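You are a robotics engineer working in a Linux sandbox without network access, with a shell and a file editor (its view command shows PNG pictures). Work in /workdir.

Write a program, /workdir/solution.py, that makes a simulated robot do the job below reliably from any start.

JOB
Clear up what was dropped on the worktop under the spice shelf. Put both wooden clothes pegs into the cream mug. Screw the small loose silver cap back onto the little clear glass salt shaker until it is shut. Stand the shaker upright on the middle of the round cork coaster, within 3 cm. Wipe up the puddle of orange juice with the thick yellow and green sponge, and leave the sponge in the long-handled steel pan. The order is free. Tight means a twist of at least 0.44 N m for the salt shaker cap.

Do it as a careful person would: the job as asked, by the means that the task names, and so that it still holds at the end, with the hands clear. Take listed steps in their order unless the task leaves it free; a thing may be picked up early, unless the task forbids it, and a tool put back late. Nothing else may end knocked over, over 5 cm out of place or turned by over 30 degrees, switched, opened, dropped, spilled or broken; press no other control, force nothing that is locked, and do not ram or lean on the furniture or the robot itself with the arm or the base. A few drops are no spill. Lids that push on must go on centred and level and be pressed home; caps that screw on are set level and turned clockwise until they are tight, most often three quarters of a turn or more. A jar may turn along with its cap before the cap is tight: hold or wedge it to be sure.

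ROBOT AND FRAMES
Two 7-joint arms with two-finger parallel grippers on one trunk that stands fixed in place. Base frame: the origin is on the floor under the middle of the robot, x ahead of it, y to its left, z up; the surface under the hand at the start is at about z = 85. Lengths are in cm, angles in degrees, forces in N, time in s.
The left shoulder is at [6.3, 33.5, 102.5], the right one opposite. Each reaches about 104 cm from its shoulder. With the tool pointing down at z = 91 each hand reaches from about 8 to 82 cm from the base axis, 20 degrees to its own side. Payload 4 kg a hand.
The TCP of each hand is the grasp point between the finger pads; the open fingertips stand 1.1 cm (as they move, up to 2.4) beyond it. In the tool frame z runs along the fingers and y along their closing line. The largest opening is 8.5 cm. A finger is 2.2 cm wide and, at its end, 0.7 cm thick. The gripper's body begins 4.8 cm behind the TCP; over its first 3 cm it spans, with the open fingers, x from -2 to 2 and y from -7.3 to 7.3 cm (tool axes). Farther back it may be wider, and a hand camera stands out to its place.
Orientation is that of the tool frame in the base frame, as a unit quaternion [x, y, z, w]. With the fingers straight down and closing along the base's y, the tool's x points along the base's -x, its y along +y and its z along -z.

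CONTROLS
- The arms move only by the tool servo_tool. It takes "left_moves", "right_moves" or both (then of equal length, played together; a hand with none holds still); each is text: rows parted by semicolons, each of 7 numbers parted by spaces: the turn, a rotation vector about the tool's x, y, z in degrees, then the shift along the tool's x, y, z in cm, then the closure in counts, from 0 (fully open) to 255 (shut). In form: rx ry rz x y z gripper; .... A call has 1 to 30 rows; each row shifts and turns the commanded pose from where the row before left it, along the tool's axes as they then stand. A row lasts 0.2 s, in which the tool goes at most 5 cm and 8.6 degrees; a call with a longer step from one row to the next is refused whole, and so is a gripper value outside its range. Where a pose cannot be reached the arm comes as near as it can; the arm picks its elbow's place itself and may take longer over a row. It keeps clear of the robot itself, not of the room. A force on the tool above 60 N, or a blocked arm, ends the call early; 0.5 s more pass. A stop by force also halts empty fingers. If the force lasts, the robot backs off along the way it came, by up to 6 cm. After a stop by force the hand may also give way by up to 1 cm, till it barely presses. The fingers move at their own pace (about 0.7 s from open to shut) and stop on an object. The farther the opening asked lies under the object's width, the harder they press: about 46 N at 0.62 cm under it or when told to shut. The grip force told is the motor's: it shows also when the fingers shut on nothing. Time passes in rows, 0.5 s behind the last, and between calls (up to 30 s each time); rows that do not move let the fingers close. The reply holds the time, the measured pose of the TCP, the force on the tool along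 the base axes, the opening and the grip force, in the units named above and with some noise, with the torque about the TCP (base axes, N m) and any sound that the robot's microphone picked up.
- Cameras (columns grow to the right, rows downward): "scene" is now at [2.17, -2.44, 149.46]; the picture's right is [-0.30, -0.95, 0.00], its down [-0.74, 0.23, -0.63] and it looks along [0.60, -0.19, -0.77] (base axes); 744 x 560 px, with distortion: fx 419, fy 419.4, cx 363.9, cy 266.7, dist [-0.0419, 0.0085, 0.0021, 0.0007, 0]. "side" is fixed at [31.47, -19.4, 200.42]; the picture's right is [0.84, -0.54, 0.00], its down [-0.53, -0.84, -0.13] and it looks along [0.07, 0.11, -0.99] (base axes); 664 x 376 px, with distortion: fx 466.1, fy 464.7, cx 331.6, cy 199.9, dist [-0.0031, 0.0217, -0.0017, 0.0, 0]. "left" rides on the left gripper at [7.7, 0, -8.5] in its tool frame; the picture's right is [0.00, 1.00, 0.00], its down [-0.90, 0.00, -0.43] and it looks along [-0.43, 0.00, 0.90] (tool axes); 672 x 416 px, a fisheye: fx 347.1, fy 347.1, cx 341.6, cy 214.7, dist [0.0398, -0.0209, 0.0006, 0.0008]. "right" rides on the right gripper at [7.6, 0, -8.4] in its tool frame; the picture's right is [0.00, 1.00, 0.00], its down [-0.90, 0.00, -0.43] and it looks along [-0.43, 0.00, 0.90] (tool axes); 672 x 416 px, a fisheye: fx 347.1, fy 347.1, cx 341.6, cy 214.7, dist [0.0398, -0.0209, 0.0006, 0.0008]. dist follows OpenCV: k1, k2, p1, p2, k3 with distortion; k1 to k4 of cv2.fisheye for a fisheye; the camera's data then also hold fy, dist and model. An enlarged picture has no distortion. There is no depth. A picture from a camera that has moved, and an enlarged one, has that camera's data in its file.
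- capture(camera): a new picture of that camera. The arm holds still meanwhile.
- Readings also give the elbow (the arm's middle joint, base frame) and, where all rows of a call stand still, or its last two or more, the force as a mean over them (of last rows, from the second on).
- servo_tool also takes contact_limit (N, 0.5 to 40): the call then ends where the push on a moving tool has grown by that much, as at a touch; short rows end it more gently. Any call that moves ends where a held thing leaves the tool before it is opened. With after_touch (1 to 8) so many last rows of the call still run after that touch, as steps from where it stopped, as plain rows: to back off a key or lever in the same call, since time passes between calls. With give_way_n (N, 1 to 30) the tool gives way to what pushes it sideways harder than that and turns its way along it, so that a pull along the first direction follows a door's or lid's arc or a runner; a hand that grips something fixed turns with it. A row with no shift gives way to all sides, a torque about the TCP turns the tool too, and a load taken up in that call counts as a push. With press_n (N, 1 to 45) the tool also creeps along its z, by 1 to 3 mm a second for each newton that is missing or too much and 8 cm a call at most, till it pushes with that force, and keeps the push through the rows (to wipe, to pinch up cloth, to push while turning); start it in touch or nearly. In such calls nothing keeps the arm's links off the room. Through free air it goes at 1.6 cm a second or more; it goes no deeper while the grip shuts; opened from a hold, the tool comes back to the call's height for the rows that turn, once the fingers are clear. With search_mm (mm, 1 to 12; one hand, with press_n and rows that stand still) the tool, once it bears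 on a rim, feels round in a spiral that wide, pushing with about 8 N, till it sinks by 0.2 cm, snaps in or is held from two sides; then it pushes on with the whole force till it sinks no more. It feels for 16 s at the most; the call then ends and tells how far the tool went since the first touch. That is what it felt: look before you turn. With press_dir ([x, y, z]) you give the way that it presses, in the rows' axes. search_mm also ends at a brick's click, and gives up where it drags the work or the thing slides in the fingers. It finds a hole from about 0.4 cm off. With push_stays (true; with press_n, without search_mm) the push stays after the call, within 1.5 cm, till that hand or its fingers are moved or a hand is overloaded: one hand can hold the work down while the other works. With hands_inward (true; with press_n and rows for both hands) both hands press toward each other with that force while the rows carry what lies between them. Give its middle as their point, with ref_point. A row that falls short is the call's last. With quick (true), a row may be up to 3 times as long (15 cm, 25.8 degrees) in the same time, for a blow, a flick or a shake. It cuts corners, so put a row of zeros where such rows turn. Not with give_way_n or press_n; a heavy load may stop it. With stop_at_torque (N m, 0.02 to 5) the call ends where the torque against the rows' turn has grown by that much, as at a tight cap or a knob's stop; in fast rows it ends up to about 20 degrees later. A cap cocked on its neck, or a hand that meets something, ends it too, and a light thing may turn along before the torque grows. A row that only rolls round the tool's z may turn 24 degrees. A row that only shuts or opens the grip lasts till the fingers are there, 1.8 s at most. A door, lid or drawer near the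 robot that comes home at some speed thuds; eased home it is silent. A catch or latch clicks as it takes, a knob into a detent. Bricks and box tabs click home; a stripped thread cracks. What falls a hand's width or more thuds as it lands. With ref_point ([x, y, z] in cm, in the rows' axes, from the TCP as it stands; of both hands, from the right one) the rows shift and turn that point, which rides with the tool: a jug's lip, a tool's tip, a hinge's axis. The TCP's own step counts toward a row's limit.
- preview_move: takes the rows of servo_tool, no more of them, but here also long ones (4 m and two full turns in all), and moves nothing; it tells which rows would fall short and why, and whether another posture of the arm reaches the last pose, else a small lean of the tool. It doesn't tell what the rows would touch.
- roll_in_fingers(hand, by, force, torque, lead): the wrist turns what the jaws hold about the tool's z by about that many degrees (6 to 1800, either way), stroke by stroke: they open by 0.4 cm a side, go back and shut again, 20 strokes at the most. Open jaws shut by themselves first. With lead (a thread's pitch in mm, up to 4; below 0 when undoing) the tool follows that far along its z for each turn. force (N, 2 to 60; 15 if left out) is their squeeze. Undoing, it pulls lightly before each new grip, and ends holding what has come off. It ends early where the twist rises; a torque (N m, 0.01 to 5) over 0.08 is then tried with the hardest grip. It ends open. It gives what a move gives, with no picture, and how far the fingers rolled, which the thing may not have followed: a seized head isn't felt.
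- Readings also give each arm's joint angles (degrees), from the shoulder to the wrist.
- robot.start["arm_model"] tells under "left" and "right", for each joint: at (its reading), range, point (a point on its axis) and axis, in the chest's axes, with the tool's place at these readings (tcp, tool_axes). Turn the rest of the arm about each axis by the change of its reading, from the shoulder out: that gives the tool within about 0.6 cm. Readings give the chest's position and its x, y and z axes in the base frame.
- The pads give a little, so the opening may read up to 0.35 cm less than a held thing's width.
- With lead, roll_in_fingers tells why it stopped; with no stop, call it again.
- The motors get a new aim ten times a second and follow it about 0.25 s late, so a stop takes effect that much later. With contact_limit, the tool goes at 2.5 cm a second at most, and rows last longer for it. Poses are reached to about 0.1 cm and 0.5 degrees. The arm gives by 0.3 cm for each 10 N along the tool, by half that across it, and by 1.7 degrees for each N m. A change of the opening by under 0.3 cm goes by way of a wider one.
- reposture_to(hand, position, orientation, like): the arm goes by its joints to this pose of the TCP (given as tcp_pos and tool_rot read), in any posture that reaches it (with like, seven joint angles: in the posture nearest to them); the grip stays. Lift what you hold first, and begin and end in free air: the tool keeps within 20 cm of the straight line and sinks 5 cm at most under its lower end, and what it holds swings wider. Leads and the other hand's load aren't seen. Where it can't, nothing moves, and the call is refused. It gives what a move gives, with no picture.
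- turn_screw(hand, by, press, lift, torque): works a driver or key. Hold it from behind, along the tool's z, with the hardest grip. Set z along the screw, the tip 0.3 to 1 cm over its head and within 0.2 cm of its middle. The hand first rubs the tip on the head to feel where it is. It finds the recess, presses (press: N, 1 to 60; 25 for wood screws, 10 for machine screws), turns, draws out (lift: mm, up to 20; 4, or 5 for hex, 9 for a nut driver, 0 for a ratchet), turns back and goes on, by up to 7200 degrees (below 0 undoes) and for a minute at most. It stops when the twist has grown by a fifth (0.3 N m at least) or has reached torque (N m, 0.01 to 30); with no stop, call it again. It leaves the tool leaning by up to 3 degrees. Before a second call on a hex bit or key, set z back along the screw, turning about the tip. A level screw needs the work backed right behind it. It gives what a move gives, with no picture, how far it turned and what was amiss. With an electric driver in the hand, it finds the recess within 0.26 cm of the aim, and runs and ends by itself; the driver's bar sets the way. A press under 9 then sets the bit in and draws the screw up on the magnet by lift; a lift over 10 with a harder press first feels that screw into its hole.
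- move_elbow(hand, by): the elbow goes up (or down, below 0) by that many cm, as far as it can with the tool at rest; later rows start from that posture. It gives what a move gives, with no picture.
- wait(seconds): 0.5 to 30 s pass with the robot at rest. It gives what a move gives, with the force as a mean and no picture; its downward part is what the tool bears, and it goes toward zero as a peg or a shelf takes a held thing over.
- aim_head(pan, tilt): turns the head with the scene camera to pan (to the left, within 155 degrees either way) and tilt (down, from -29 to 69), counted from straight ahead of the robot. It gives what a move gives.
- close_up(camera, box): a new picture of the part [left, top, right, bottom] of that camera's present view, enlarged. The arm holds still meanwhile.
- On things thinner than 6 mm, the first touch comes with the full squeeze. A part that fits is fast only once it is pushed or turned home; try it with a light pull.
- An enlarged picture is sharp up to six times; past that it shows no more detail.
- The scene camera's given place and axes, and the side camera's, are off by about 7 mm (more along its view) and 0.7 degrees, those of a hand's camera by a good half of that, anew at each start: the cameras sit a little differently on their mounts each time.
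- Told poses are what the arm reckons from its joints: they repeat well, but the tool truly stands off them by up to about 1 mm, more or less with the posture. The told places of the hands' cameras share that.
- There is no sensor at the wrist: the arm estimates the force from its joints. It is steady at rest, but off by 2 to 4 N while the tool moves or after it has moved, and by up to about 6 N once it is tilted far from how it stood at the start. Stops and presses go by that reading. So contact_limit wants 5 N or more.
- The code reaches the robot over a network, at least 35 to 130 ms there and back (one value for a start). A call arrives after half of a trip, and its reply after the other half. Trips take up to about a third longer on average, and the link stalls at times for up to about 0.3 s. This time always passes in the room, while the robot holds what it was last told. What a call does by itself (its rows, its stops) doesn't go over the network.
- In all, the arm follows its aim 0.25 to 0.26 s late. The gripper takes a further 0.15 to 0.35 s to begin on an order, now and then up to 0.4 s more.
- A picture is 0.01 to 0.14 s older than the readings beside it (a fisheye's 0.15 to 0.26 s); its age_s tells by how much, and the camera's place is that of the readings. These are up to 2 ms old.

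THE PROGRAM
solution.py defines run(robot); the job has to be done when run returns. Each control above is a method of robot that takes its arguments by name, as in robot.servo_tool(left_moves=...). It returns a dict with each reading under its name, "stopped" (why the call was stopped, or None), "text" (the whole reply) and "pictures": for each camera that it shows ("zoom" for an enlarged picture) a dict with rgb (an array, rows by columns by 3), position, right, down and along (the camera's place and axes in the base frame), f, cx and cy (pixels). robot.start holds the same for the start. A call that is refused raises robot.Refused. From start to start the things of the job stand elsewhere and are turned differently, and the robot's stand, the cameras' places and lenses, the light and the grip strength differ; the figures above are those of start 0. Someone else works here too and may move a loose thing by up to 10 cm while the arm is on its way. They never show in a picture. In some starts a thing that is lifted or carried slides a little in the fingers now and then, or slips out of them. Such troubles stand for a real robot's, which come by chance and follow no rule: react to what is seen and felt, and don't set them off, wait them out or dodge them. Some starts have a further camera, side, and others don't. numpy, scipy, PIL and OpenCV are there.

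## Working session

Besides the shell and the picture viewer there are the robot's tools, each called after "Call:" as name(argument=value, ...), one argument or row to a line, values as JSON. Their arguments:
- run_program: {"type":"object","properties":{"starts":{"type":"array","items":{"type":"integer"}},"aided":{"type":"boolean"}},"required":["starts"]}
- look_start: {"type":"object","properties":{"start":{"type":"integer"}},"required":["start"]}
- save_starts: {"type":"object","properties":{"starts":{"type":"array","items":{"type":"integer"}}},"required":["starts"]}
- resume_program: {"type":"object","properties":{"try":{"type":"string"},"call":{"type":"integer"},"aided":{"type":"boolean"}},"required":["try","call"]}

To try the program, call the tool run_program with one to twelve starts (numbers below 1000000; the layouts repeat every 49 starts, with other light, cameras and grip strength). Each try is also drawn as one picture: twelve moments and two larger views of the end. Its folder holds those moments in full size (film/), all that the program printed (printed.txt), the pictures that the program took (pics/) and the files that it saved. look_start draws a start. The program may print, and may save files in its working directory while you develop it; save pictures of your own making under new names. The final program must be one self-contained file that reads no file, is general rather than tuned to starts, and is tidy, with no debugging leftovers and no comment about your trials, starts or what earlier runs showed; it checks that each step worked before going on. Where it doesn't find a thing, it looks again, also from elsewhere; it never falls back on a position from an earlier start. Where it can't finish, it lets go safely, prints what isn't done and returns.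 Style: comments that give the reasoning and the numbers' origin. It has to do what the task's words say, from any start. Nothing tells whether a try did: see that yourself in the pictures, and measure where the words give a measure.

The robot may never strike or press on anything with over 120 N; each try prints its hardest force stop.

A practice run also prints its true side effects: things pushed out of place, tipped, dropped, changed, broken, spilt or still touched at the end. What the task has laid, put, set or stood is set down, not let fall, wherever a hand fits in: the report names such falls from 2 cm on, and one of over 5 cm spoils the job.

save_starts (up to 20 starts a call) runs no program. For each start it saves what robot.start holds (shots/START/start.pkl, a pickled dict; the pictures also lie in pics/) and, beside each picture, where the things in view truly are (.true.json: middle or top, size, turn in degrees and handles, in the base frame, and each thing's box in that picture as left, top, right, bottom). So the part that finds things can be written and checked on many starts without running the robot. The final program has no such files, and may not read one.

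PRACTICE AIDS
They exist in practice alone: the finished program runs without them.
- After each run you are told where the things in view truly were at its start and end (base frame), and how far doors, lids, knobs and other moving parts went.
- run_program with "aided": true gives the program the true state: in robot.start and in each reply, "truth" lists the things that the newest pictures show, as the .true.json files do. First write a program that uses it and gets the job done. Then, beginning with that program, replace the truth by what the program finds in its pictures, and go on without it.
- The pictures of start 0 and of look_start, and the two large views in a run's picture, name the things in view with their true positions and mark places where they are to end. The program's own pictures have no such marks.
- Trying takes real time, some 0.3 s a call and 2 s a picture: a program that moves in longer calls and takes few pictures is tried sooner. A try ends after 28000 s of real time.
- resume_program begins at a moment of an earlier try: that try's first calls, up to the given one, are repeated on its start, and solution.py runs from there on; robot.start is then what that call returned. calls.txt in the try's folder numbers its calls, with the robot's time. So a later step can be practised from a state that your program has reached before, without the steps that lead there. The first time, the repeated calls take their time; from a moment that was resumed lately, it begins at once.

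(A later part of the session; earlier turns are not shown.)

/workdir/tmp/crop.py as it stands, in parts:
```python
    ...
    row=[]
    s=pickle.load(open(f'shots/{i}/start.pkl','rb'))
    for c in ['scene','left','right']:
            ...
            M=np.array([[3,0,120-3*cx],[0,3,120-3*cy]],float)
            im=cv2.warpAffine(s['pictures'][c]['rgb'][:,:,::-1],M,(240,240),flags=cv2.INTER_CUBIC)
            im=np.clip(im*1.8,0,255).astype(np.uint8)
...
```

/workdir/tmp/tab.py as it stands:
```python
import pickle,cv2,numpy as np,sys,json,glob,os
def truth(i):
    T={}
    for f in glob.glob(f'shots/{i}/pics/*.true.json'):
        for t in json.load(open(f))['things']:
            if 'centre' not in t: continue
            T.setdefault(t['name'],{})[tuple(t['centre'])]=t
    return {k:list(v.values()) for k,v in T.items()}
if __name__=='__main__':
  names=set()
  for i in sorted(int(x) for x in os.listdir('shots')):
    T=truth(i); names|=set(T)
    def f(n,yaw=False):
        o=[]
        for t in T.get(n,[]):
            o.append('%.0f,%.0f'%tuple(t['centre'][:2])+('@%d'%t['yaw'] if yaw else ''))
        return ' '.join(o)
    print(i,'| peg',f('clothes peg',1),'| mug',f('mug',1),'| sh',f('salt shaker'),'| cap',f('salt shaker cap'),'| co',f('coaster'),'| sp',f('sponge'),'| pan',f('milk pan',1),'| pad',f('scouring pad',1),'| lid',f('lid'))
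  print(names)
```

View /workdir/tmp/a.png

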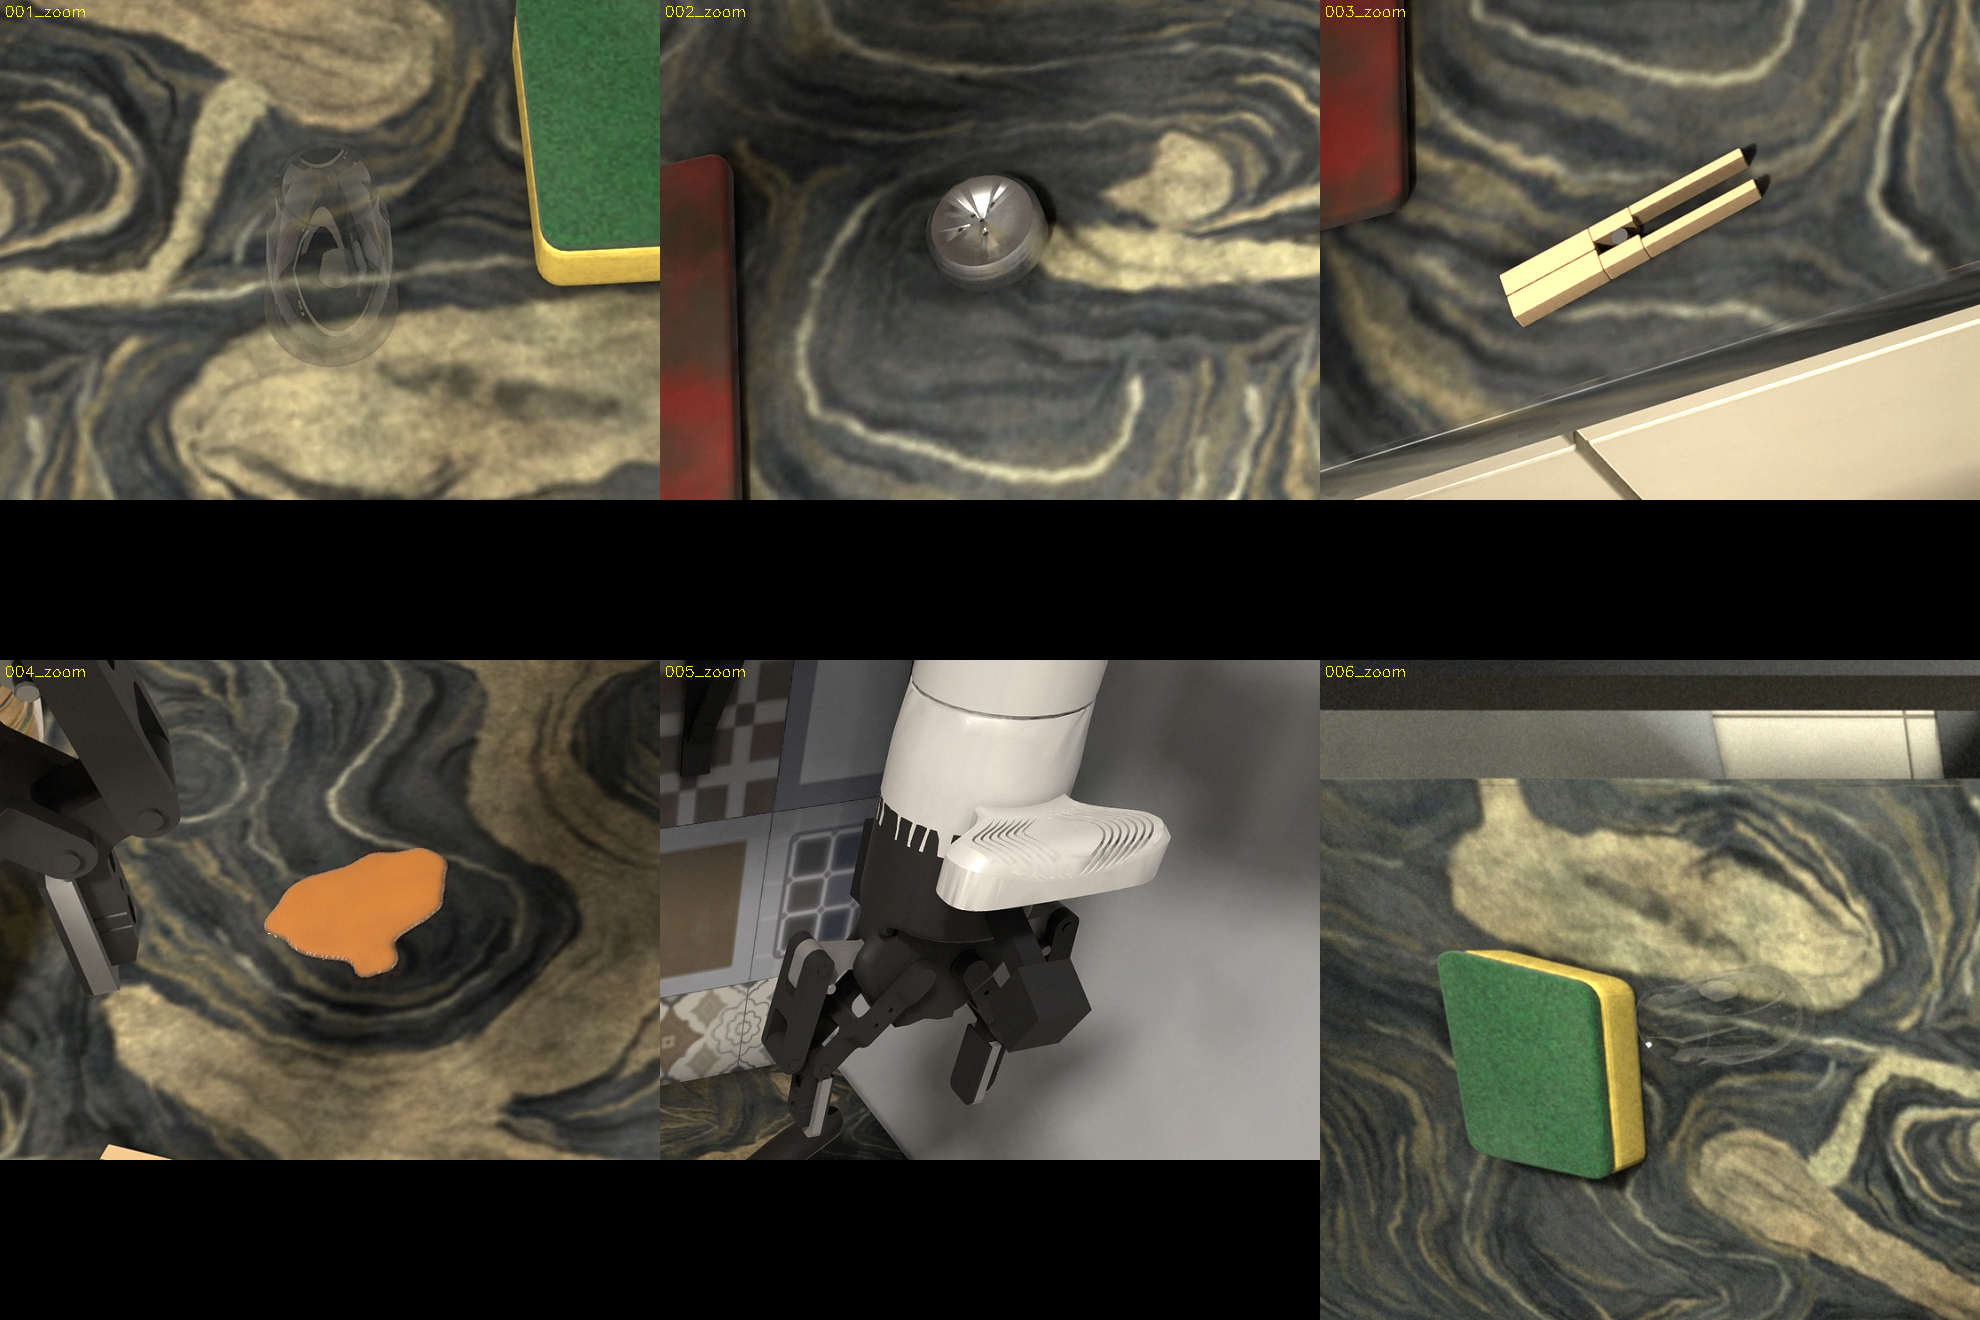

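View /workdir/tmp/b.png

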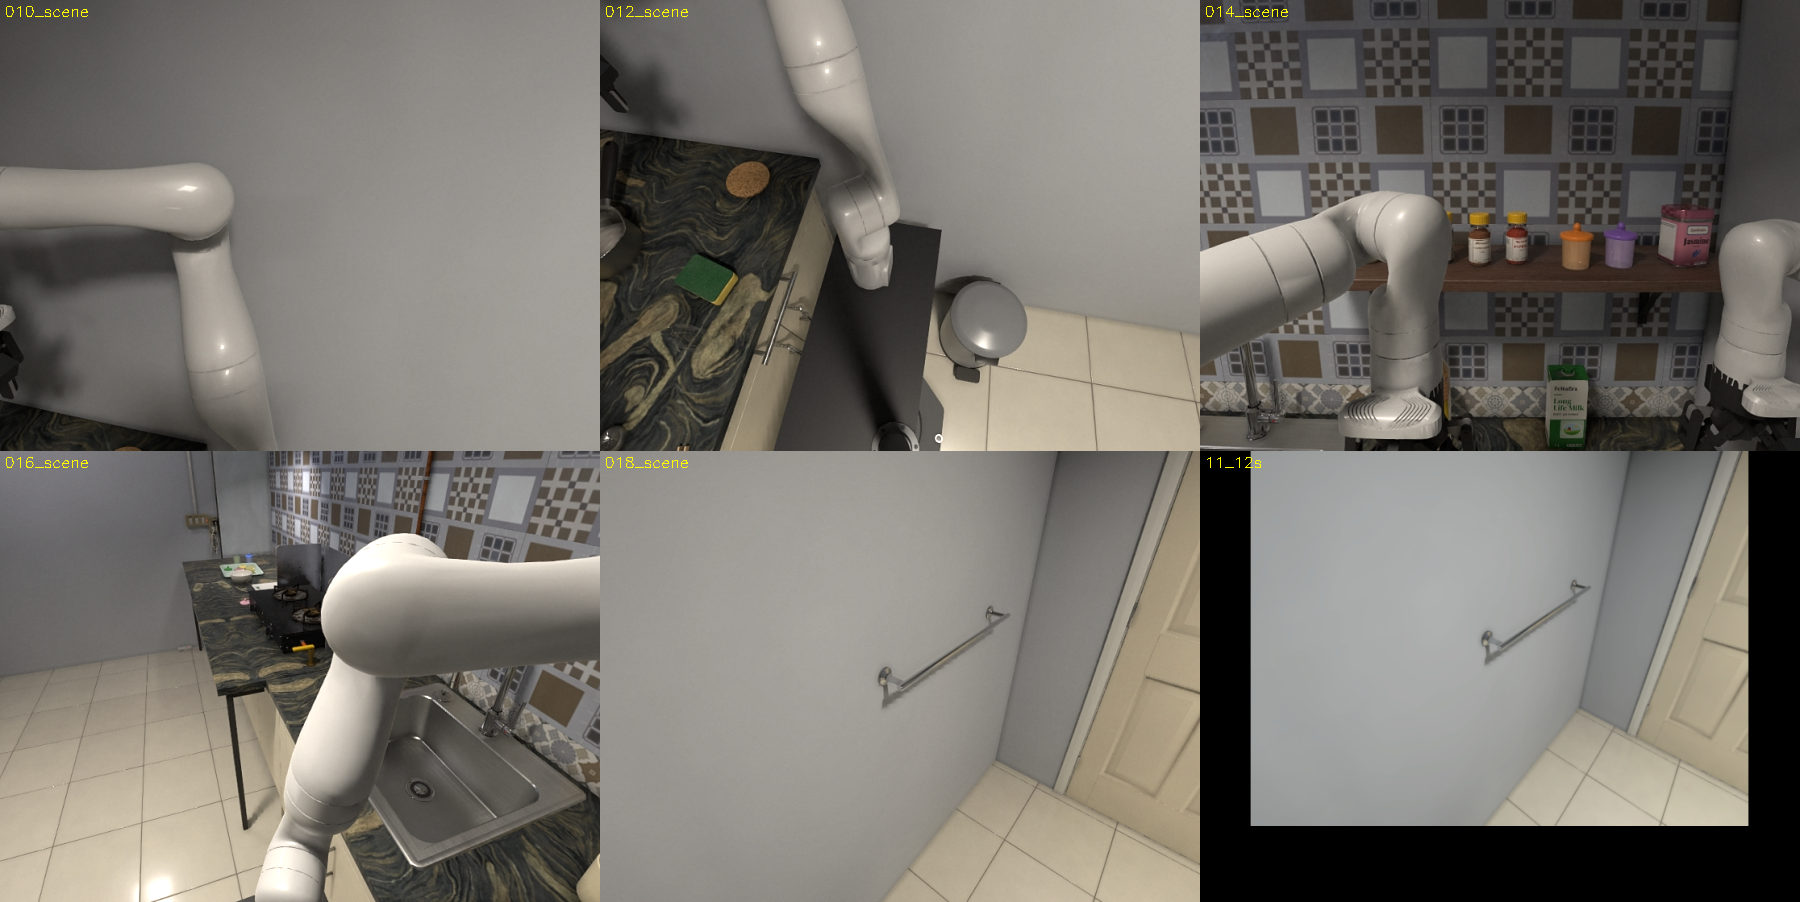

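```bash
cd /workdir; mkdir -p src; cat > tmp/cam.py <<'E'
import numpy as np,cv2
def project(c,P):
    d=np.asarray(P,float)-c['position']
    x,y,z=d@c['right'],d@c['down'],d@c['along']
    z=np.maximum(z,1e-3); a,b=x/z,y/z
    m=c.get('model')
    if m=='fisheye':
        r=np.hypot(a,b)+1e-9; t=np.arctan(r); k=c['dist']
        s=t*(1+k[0]*t**2+k[1]*t**4+k[2]*t**6+k[3]*t**8)/r; a,b=a*s,b*s
    elif m=='radial':
        k1,k2,p1,p2,k3=c['dist']; r2=np.minimum(a*a+b*b,4); s=1+k1*r2+k2*r2**2+k3*r2**3
        a,b=a*s+2*p1*a*b+p2*(r2+2*a*a),b*s+p1*(r2+2*b*b)+2*p2*a*b
    return np.stack([c['f']*a+c['cx'],c.get('fy',c['f'])*b+c['cy']],-1)
def ray(c,uv):
    uv=np.asarray(uv,float).reshape(-1,1,2)
    K=np.array([[c['f'],0,c['cx']],[0,c.get('fy',c['f']),c['cy']],[0,0,1]])
    m=c.get('model')
    if m=='fisheye': n=cv2.fisheye.undistortPoints(uv,K,np.array(c['dist'],float))
    else: n=cv2.undistortPoints(uv,K,np.array(c['dist'],float) if m else None)
    n=n.reshape(-1,2)
    return n[:,:1]*c['right']+n[:,1:]*c['down']+c['along']
def onplane(c,uv,v,ax=2):
    d=ray(c,uv); return c['position']+d*((v-c['position'][ax])/d[:,ax])[:,None]
def ortho(c,z=85,x0=10,x1=95,y0=-70,y1=50,s=8):
    X,Y=np.meshgrid(np.arange(x1,x0,-1/s),np.arange(y1,y0,-1/s),indexing='ij')
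    uv=project(c,np.stack([X,Y,np.full_like(X,z)],-1)).astype(np.float32)
    return cv2.remap(c['rgb'],uv[...,0],uv[...,1],cv2.INTER_LINEAR)
E
cat > tmp/o.py <<'E'
import sys; sys.path.insert(0,'tmp')
from cam import *
import pickle
ims=[]
for i in [0,25,3,22]:
    s=pickle.load(open(f'shots/{i}/start.pkl','rb'))
    im=np.clip(ortho(s['pictures']['scene'])[:,:,::-1]*1.6,0,255).astype(np.uint8)
    for x in range(10,96,10):
        cv2.line(im,(0,(95-x)*8),(20,(95-x)*8),(0,255,255)); cv2.putText(im,str(x),(22,(95-x)*8+4),0,.4,(0,255,255))
    for y in range(-70,51,10):
        cv2.line(im,((50-y)*8,0),((50-y)*8,20),(0,255,255)); cv2.putText(im,str(y),((50-y)*8-8,32),0,.4,(0,255,255))
    ims.append(im)
cv2.imwrite('tmp/a.png',np.vstack([np.hstack(ims[:2]),np.hstack(ims[2:])]))
e=pickle.load(open('runs/004_start0/ex0.pkl','rb'))
c=e['h0_10']['pictures']['scene']; k=744/600
print('shelf front top/bottom pts',onplane(c,[[400*k,281*k],[200*k,281*k]],134), onplane(c,[[400*k,290*k]],131.5))
s=pickle.load(open(f'shots/0/start.pkl','rb'))
print('side shelf front',onplane(s['pictures']['side'],[[420,20],[470,100],[560,235],[635,340]],134))
import json,glob
for i in range(30):
  for f in glob.glob(f'shots/{i}/pics/*true.json'):
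    for t in json.load(open(f))['things']:
        if t['name'] in('long life milk carton','sunflower oil bottle','tap spout','spice bottle') and i<9: print(i,t)
E
python3 tmp/o.py | sort -u | cut -c1-220| head -30
```

```text
 [ 61.03007523 -33.47559763 134.        ]
 [ 61.09982539 -50.69596391 134.        ]]
 [ 61.61959734 -10.12027149 134.        ]
 [ 62.15794303  16.72620088 134.        ]] [[ 63.98773515 -20.04701828 131.5       ]]
1 {'name': 'spice bottle', 'centre': [74.7, 18.0, 139.0], 'size': [4.3, 4.3, 10.0], 'yaw': -92.0, 'tilt': 0, 'foot_top_z': [134.0, 144.0], 'box': [163, 20, 169, 37]}
1 {'name': 'spice bottle', 'centre': [74.7, 18.0, 139.0], 'size': [4.3, 4.3, 10.0], 'yaw': -92.0, 'tilt': 0, 'foot_top_z': [134.0, 144.0]}
1 {'name': 'spice bottle', 'centre': [75.9, 10.5, 139.0], 'size': [4.3, 4.3, 10.0], 'yaw': -83.0, 'tilt': 0, 'foot_top_z': [134.0, 144.0], 'box': [172, -31, 216, 35]}
1 {'name': 'spice bottle', 'centre': [75.9, 10.5, 139.0], 'size': [4.3, 4.3, 10.0], 'yaw': -83.0, 'tilt': 0, 'foot_top_z': [134.0, 144.0]}
2 {'name': 'spice bottle', 'centre': [69.7, 18.0, 139.0], 'size': [4.3, 4.3, 10.0], 'yaw': -92.0, 'tilt': 0, 'foot_top_z': [134.0, 144.0], 'box': [142, -29, 193, 35]}
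2 {'name': 'spice bottle', 'centre': [69.7, 18.0, 139.0], 'size': [4.3, 4.3, 10.0], 'yaw': -92.0, 'tilt': 0, 'foot_top_z': [134.0, 144.0]}
2 {'name': 'spice bottle', 'centre': [69.7, 3.0, 139.0], 'size': [4.3, 4.3, 10.0], 'yaw': -74.0, 'tilt': 0, 'foot_top_z': [134.0, 144.0], 'box': [248, -31, 286, 28]}
2 {'name': 'spice bottle', 'centre': [69.7, 3.0, 139.0], 'size': [4.3, 4.3, 10.0], 'yaw': -74.0, 'tilt': 0, 'foot_top_z': [134.0, 144.0], 'box': [255, 0, 282, 17]}
2 {'name': 'spice bottle', 'centre': [69.7, 3.0, 139.0], 'size': [4.3, 4.3, 10.0], 'yaw': -74.0, 'tilt': 0, 'foot_top_z': [134.0, 144.0]}
2 {'name': 'spice bottle', 'centre': [70.9, 10.5, 139.0], 'size': [4.3, 4.3, 10.0], 'yaw': -83.0, 'tilt': 0, 'foot_top_z': [134.0, 144.0], 'box': [197, -30, 241, 29]}
2 {'name': 'spice bottle', 'centre': [70.9, 10.5, 139.0], 'size': [4.3, 4.3, 10.0], 'yaw': -83.0, 'tilt': 0, 'foot_top_z': [134.0, 144.0]}
5 {'name': 'spice bottle', 'centre': [69.7, 18.0, 139.0], 'size': [4.3, 4.3, 10.0], 'yaw': -92.0, 'tilt': 0, 'foot_top_z': [134.0, 144.0], 'box': [540, 294, 580, 323]}
5 {'name': 'spice bottle', 'centre': [69.7, 18.0, 139.0], 'size': [4.3, 4.3, 10.0], 'yaw': -92.0, 'tilt': 0, 'foot_top_z': [134.0, 144.0]}
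5 {'name': 'spice bottle', 'centre': [69.7, 3.0, 139.0], 'size': [4.3, 4.3, 10.0], 'yaw': -74.0, 'tilt': 0, 'foot_top_z': [134.0, 144.0], 'box': [461, 322, 497, 355]}
5 {'name': 'spice bottle', 'centre': [69.7, 3.0, 139.0], 'size': [4.3, 4.3, 10.0], 'yaw': -74.0, 'tilt': 0, 'foot_top_z': [134.0, 144.0]}
5 {'name': 'spice bottle', 'centre': [70.9, -4.5, 139.0], 'size': [4.3, 4.3, 10.0], 'yaw': -65.0, 'tilt': 0, 'foot_top_z': [134.0, 144.0], 'box': [424, 343, 458, 379]}
5 {'name': 'spice bottle', 'centre': [70.9, -4.5, 139.0], 'size': [4.3, 4.3, 10.0], 'yaw': -65.0, 'tilt': 0, 'foot_top_z': [134.0, 144.0]}
5 {'name': 'spice bottle', 'centre': [70.9, 10.5, 139.0], 'size': [4.3, 4.3, 10.0], 'yaw': -83.0, 'tilt': 0, 'foot_top_z': [134.0, 144.0], 'box': [504, 315, 542, 346]}
5 {'name': 'spice bottle', 'centre': [70.9, 10.5, 139.0], 'size': [4.3, 4.3, 10.0], 'yaw': -83.0, 'tilt': 0, 'foot_top_z': [134.0, 144.0]}
6 {'name': 'spice bottle', 'centre': [74.7, 18.0, 139.0], 'size': [4.3, 4.3, 10.0], 'yaw': -92.0, 'tilt': 0, 'foot_top_z': [134.0, 144.0], 'box': [144, -8, 172, 56]}
6 {'name': 'spice bottle', 'centre': [74.7, 18.0, 139.0], 'size': [4.3, 4.3, 10.0], 'yaw': -92.0, 'tilt': 0, 'foot_top_z': [134.0, 144.0]}
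6 {'name': 'spice bottle', 'centre': [74.7, 3.0, 139.0], 'size': [4.3, 4.3, 10.0], 'yaw': -74.0, 'tilt': 0, 'foot_top_z': [134.0, 144.0], 'box': [223, -14, 261, 49]}
6 {'name': 'spice bottle', 'centre': [74.7, 3.0, 139.0], 'size': [4.3, 4.3, 10.0], 'yaw': -74.0, 'tilt': 0, 'foot_top_z': [134.0, 144.0], 'box': [544, 16, 601, 67]}
6 {'name': 'spice bottle', 'centre': [74.7, 3.0, 139.0], 'size': [4.3, 4.3, 10.0], 'yaw': -74.0, 'tilt': 0, 'foot_top_z': [134.0, 144.0]}
6 {'name': 'spice bottle', 'centre': [75.9, 10.5, 139.0], 'size': [4.3, 4.3, 10.0], 'yaw': -83.0, 'tilt': 0, 'foot_top_z': [134.0, 144.0], 'box': [174, -12, 217, 52]}
6 {'name': 'spice bottle', 'centre': [75.9, 10.5, 139.0], 'size': [4.3, 4.3, 10.0], 'yaw': -83.0, 'tilt': 0, 'foot_top_z': [134.0, 144.0], 'box': [549, -1, 591, 20]}
```

View /workdir/tmp/a.png

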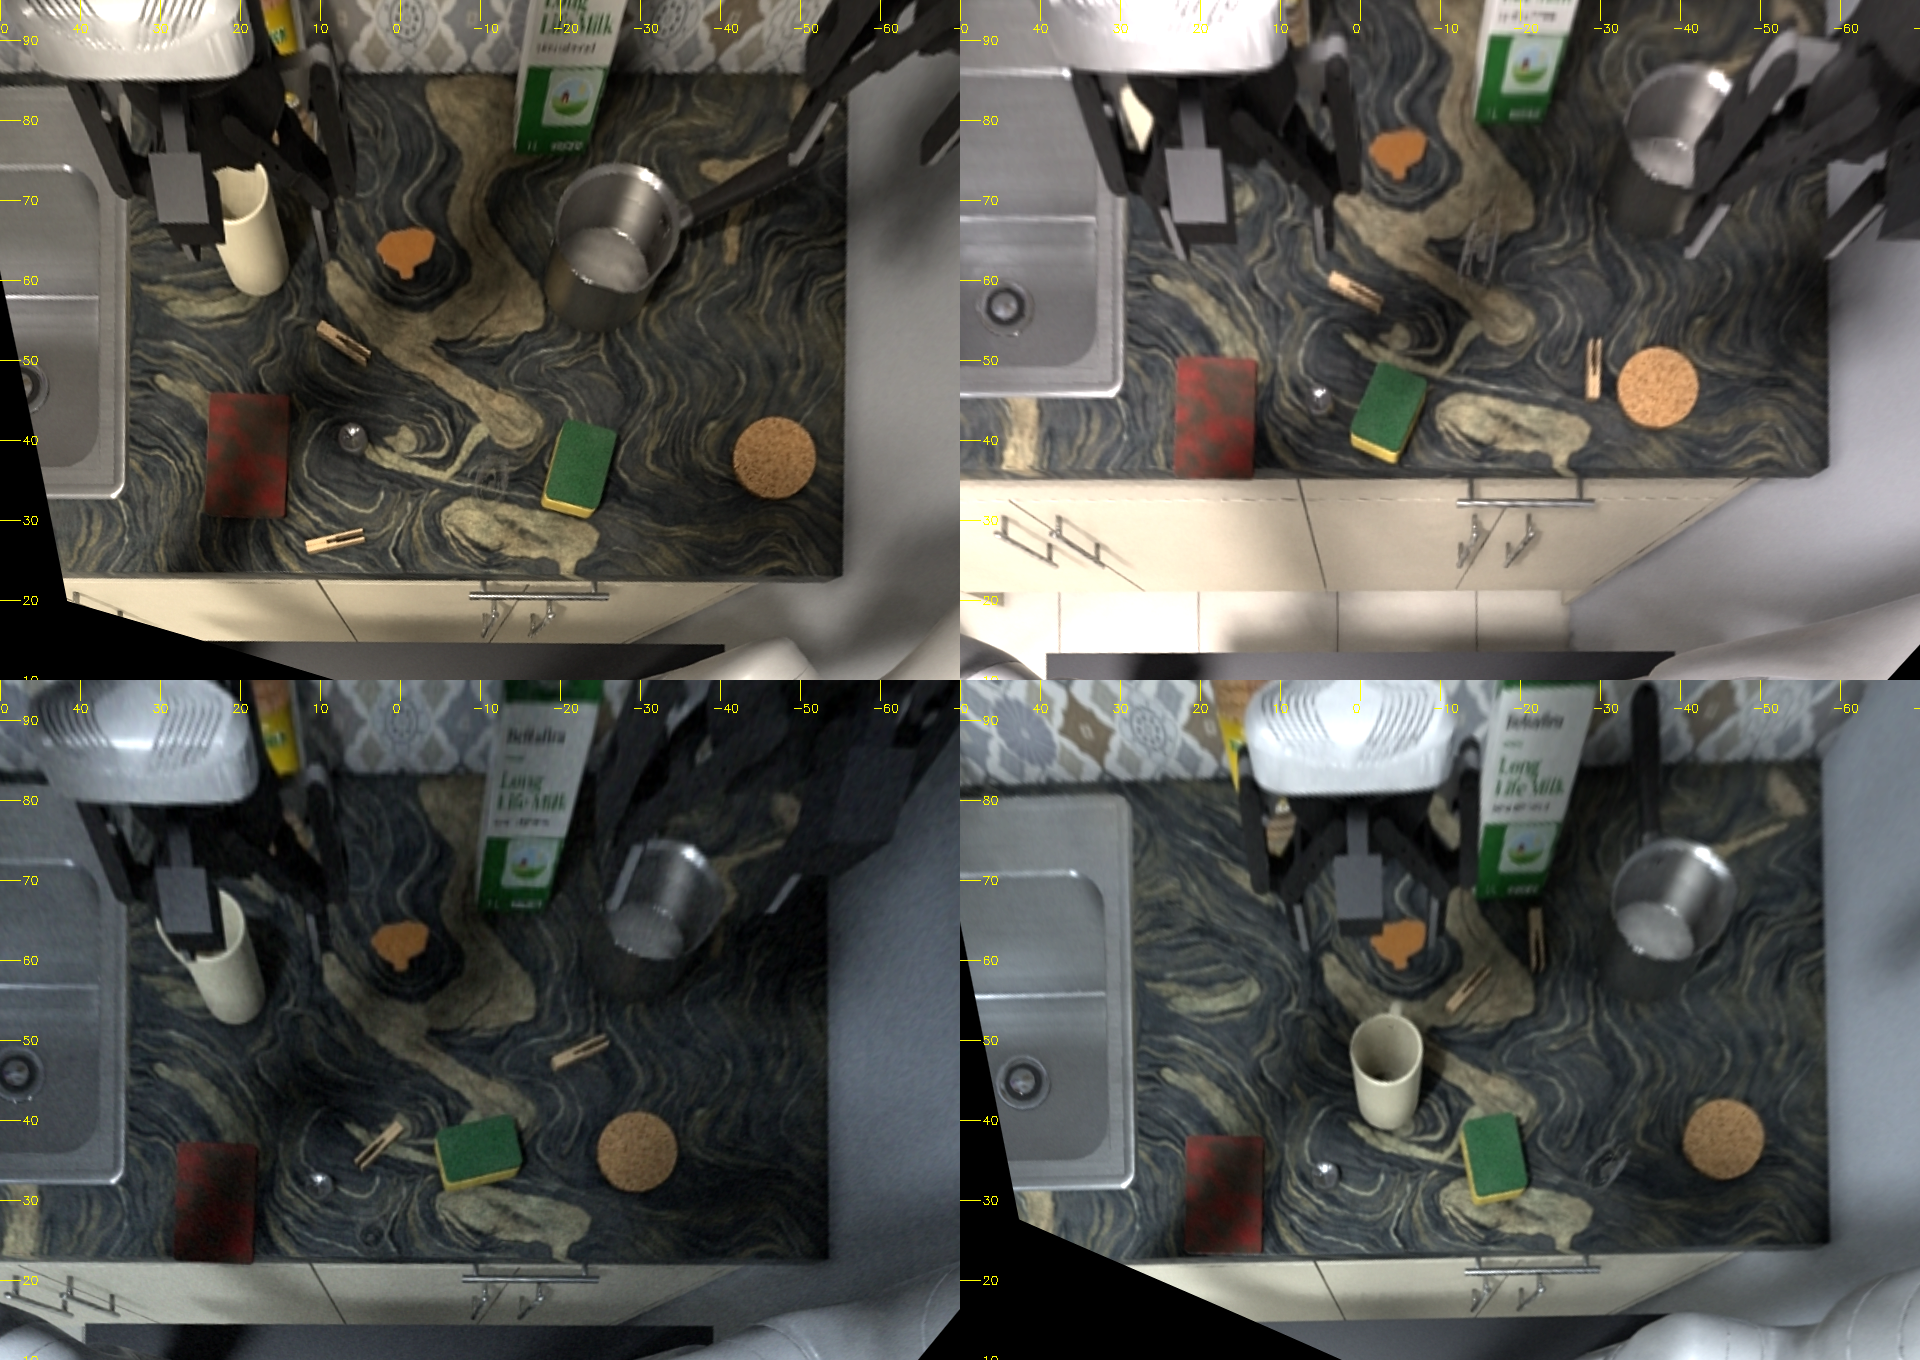

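```bash
cd /workdir; cat > tmp/o.py <<'E'
import sys; sys.path.insert(0,'tmp')
from cam import *
from tab import truth
import pickle
ims=[]
for i in range(30):
    s=pickle.load(open(f'shots/{i}/start.pkl','rb'))
    T=truth(i)
    print(i,[t['centre'] for t in T.get('tea tin',[])],[t['centre'] for t in T.get('spice jar',[])][:1],[t['centre'] for t in T.get('scouring pad',[])],s['right_elbow'],s['right_joint angles'],s['left_joint angles'])
    for n in ('long life milk carton','sunflower oil bottle','tap spout'):
        for t in T.get(n,[]): print('    ',{k:v for k,v in t.items() if k!='box'})
    im=np.clip(ortho(s['pictures']['scene'],s=3.2,x1=100)[:,:,::-1]*1.6,0,255).astype(np.uint8)
    cv2.putText(im,str(i),(5,30),0,1,(0,255,255),2)
    ims.append(im)
cv2.imwrite('tmp/a.png',np.vstack([np.hstack(ims[k:k+5]) for k in range(10,30,5)]))
E
python3 tmp/o.py | cut -c1-220
```

```text
0 [[71.7, -39.0, 139.6]] [[69.7, -25.0, 137.2]] [[37.0, 19.3, 85.5]] [15.7, -47.41, 140.81] [-52.4, 25.2, -83.1, 79.1, 25.2, 96.9, 153.2] [31.6, 10.3, -8.0, 78.0, 1.4, 91.8, 140.6]
1 [] [] [[35.3, 23.0, 85.5]] [15.2, -45.9, 141.51] [-50.2, 23.0, -93.1, 85.0, 23.1, 95.8, 139.3] [7.0, 18.3, -30.3, 69.9, 9.1, 94.1, 144.6]
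2 [] [[68.7, -16.0, 137.2]] [[37.0, 20.0, 85.5]] [6.7, -33.2, 144.6] [29.0, 0.8, 0.0, 74.9, 0.0, 104.4, 151.1] [30.9, 6.5, -3.4, 69.4, 0.4, 104.1, 145.8]
3 [] [[68.7, -16.0, 137.2]] [[29.3, 23.0, 85.5]] [6.81, -33.18, 144.59] [29.0, 0.9, -0.2, 75.9, 0.0, 103.2, 150.8] [31.5, 8.9, -6.5, 79.7, 1.0, 91.5, 142.2]
4 [] [[73.7, -16.0, 137.2]] [[35.6, 23.0, 85.5]] [8.2, -32.38, 144.51] [28.9, 3.1, -1.8, 70.8, 0.1, 106.1, 149.4] [15.6, 2.5, -16.3, 81.7, 0.8, 95.8, 148.2]
5 [] [] [[33.2, 23.0, 85.5]] [5.09, -39.4, 144.11] [76.0, -9.4, 41.8, 77.4, 6.5, 109.3, 147.5] [40.8, 14.0, -0.1, 67.9, 0.0, 98.1, 139.1]
6 [] [] [[39.1, 23.0, 85.5]] [7.0, -33.4, 144.49] [10.7, 1.3, 0.1, 77.4, 0.0, 101.3, 169.3] [5.9, 18.0, -31.5, 70.4, 9.3, 94.0, 144.6]
7 [] [[68.7, -16.0, 137.2]] [[32.8, 23.0, 85.5]] [14.3, -35.9, 143.6] [-14.6, 12.7, -45.3, 74.6, 9.0, 96.3, 151.0] [1.5, 14.4, -30.3, 74.8, 7.2, 92.7, 149.3]
8 [] [[68.7, -16.0, 137.2]] [[31.3, 23.0, 85.5]] [15.71, -34.79, 143.4] [-6.8, 14.1, -39.1, 76.4, 9.0, 92.6, 148.9] [-12.3, 11.9, -41.0, 79.0, 7.8, 92.0, 152.0]
     {'name': 'long life milk carton', 'centre': [71.8, -14.0, 95.1], 'size': [9.0, 6.1, 20.3], 'yaw': -90.0, 'tilt': 0, 'foot_top_z': [85.0, 105.3]}
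9 [] [] [[37.0, 14.6, 85.5]] [14.81, -42.41, 142.6] [128.1, -18.6, 88.8, 80.2, 18.8, 99.6, 144.0] [31.6, 12.7, -10.7, 70.6, 2.4, 96.9, 138.2]
10 [] [] [[37.0, 14.4, 85.5]] [11.29, -52.29, 139.5] [103.1, -29.0, 54.1, 81.8, 25.6, 114.0, 138.2] [24.1, 32.7, -34.2, 49.2, 18.1, 102.2, 130.1]
     {'name': 'sunflower oil bottle', 'centre': [77.5, 10.0, 98.6], 'size': [8.0, 8.0, 27.3], 'yaw': -90.0, 'tilt': 0, 'foot_top_z': [85.0, 112.3]}
11 [] [[68.7, -16.0, 137.2]] [[37.0, 25.7, 85.5]] [15.31, -40.11, 142.9] [-32.9, 16.9, -69.7, 80.6, 15.8, 93.3, 145.0] [39.3, 6.9, 4.7, 77.5, -0.5, 95.7, 145.4]
12 [] [[68.7, -21.0, 137.2]] [] [12.9, -47.59, 141.29] [112.0, -23.4, 70.4, 86.7, 22.5, 100.7, 141.1] [20.1, 5.3, 51.6, 85.5, -4.2, 91.1, -148.6]
     {'name': 'long life milk carton', 'centre': [70.9, -19.0, 95.1], 'size': [9.0, 6.1, 20.3], 'yaw': -90.0, 'tilt': 0, 'foot_top_z': [85.0, 105.3]}
     {'name': 'tap spout', 'centre': [70.0, 56.3, 112.2], 'handles': [[58.8, 56.3, 108.6]], 'moves': 'turns', 'axis': [0.0, 0.0, 1.0], 'pivot': [77.8, 56.3, 94.2], 'now': 0.0, 'shut_open': [0.0, 60.0]}
13 [] [[68.7, -16.0, 137.2]] [[37.0, 19.3, 85.5]] [6.61, -37.7, 144.31] [87.6, -7.0, 53.0, 79.0, 5.9, 105.2, 146.7] [37.2, 10.2, -1.0, 77.9, 0.2, 91.8, 141.8]
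14 [] [[68.7, -21.0, 137.2]] [[32.2, 18.0, 85.5]] [8.4, -41.99, 143.5] [99.2, -13.5, 71.7, 78.2, 13.3, 105.7, 155.6] [34.9, 12.1, -5.9, 75.7, 1.2, 92.3, 139.3]
15 [] [[69.7, -20.0, 137.2]] [[29.8, 28.0, 85.5]] [15.21, -35.5, 143.51] [-11.1, 13.6, -42.9, 77.4, 9.3, 92.4, 149.3] [0.5, 17.0, -35.9, 72.6, 9.8, 93.5, 145.6]
     {'name': 'long life milk carton', 'centre': [70.3, -9.0, 95.1], 'size': [9.0, 6.1, 20.3], 'yaw': -90.0, 'tilt': 0, 'foot_top_z': [85.0, 105.3]}
16 [] [[73.7, -21.0, 137.2]] [[42.0, 14.6, 85.5]] [15.2, -42.0, 142.6] [130.3, -18.6, 90.1, 77.6, 19.0, 101.7, 143.9] [38.0, 12.6, -2.5, 70.7, 0.5, 96.7, 139.6]
17 [] [] [[30.3, 23.0, 85.5]] [7.99, -32.42, 144.49] [31.6, 2.8, 0.6, 75.5, 0.0, 101.6, 148.9] [4.6, 15.9, -29.3, 72.8, 7.7, 93.2, 147.5]
18 [] [] [[37.0, 14.3, 85.5]] [13.4, -49.92, 140.31] [110.8, -26.8, 62.9, 81.4, 25.1, 109.6, 138.4] [35.3, 27.8, -4.7, 52.8, 2.2, 99.5, 140.8]
     {'name': 'sunflower oil bottle', 'centre': [77.5, 10.0, 98.6], 'size': [8.0, 8.0, 27.3], 'yaw': -90.0, 'tilt': 0, 'foot_top_z': [85.0, 112.3]}
19 [] [[73.7, -21.0, 137.2]] [[37.6, 18.0, 85.5]] [14.3, -41.71, 142.8] [-41.4, 17.4, -79.5, 76.5, 17.4, 99.8, 145.4] [32.4, 9.7, -6.3, 78.7, 1.0, 91.7, 141.4]
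20 [] [[68.7, -11.0, 137.2]] [[32.4, 28.0, 85.5]] [18.8, -32.0, 142.49] [7.4, 18.2, -29.9, 69.9, 9.0, 94.1, 144.6] [-8.6, 11.5, -36.7, 78.8, 6.8, 91.8, 152.7]
     {'name': 'long life milk carton', 'centre': [72.9, -9.0, 95.1], 'size': [9.0, 6.1, 20.3], 'yaw': -90.0, 'tilt': 0, 'foot_top_z': [85.0, 105.3]}
21 [] [] [[31.9, 18.0, 85.5]] [15.5, -45.92, 141.4] [-49.3, 23.2, -92.6, 84.7, 23.3, 95.8, 138.9] [10.3, 18.3, -26.3, 69.4, 8.0, 94.2, 145.2]
22 [[71.7, -44.0, 139.6]] [[69.7, -30.0, 137.2]] [[30.5, 18.0, 85.5]] [4.6, -33.2, 144.49] [-12.9, -1.8, 7.0, 76.0, 0.2, 105.8, -160.0] [51.4, 22.1, 6.0, 61.5, -2.3, 96.4, 133.9]
23 [] [] [[32.3, 18.0, 85.5]] [5.0, -42.19, 143.51] [79.5, -13.2, 41.1, 77.8, 9.4, 112.2, 144.5] [38.8, 11.1, 1.0, 67.2, -0.2, 101.7, 142.2]
24 [] [[73.7, -16.0, 137.2]] [[38.3, 23.0, 85.5]] [15.4, -39.28, 142.99] [-29.1, 16.4, -65.5, 79.8, 14.9, 93.2, 145.5] [37.6, 10.5, 0.1, 67.4, 0.0, 102.0, 142.5]
25 [] [] [[43.8, 18.0, 85.5]] [9.99, -42.92, 143.2] [106.8, -15.4, 76.3, 85.6, 15.1, 97.8, 151.1] [39.2, 12.7, -0.9, 69.8, 0.2, 97.4, 139.9]
26 [] [[68.7, -16.0, 137.2]] [[37.0, 20.7, 85.5]] [14.32, -39.29, 143.29] [-32.4, 15.1, -67.2, 77.2, 14.0, 96.7, 147.5] [32.4, 8.7, -4.9, 73.8, 0.8, 97.6, 142.8]
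27 [] [[68.7, -16.0, 137.2]] [[37.0, 25.5, 85.5]] [10.19, -30.9, 144.31] [33.1, 6.3, -1.6, 75.7, 0.2, 98.0, 145.4] [26.5, 5.8, -7.3, 68.1, 0.8, 106.1, 146.5]
28 [] [[68.7, -16.0, 137.2]] [[37.0, 20.3, 85.5]] [15.81, -35.8, 143.29] [-12.0, 14.6, -45.2, 77.0, 10.1, 92.7, 148.0] [30.8, 5.8, -2.8, 70.1, 0.3, 104.1, 146.5]
29 [] [] [[30.2, 23.0, 85.5]] [13.1, -44.61, 142.31] [-53.5, 19.7, -92.9, 79.5, 20.1, 100.9, 144.3] [4.7, 16.6, -30.2, 72.1, 8.2, 93.5, 146.6]
```

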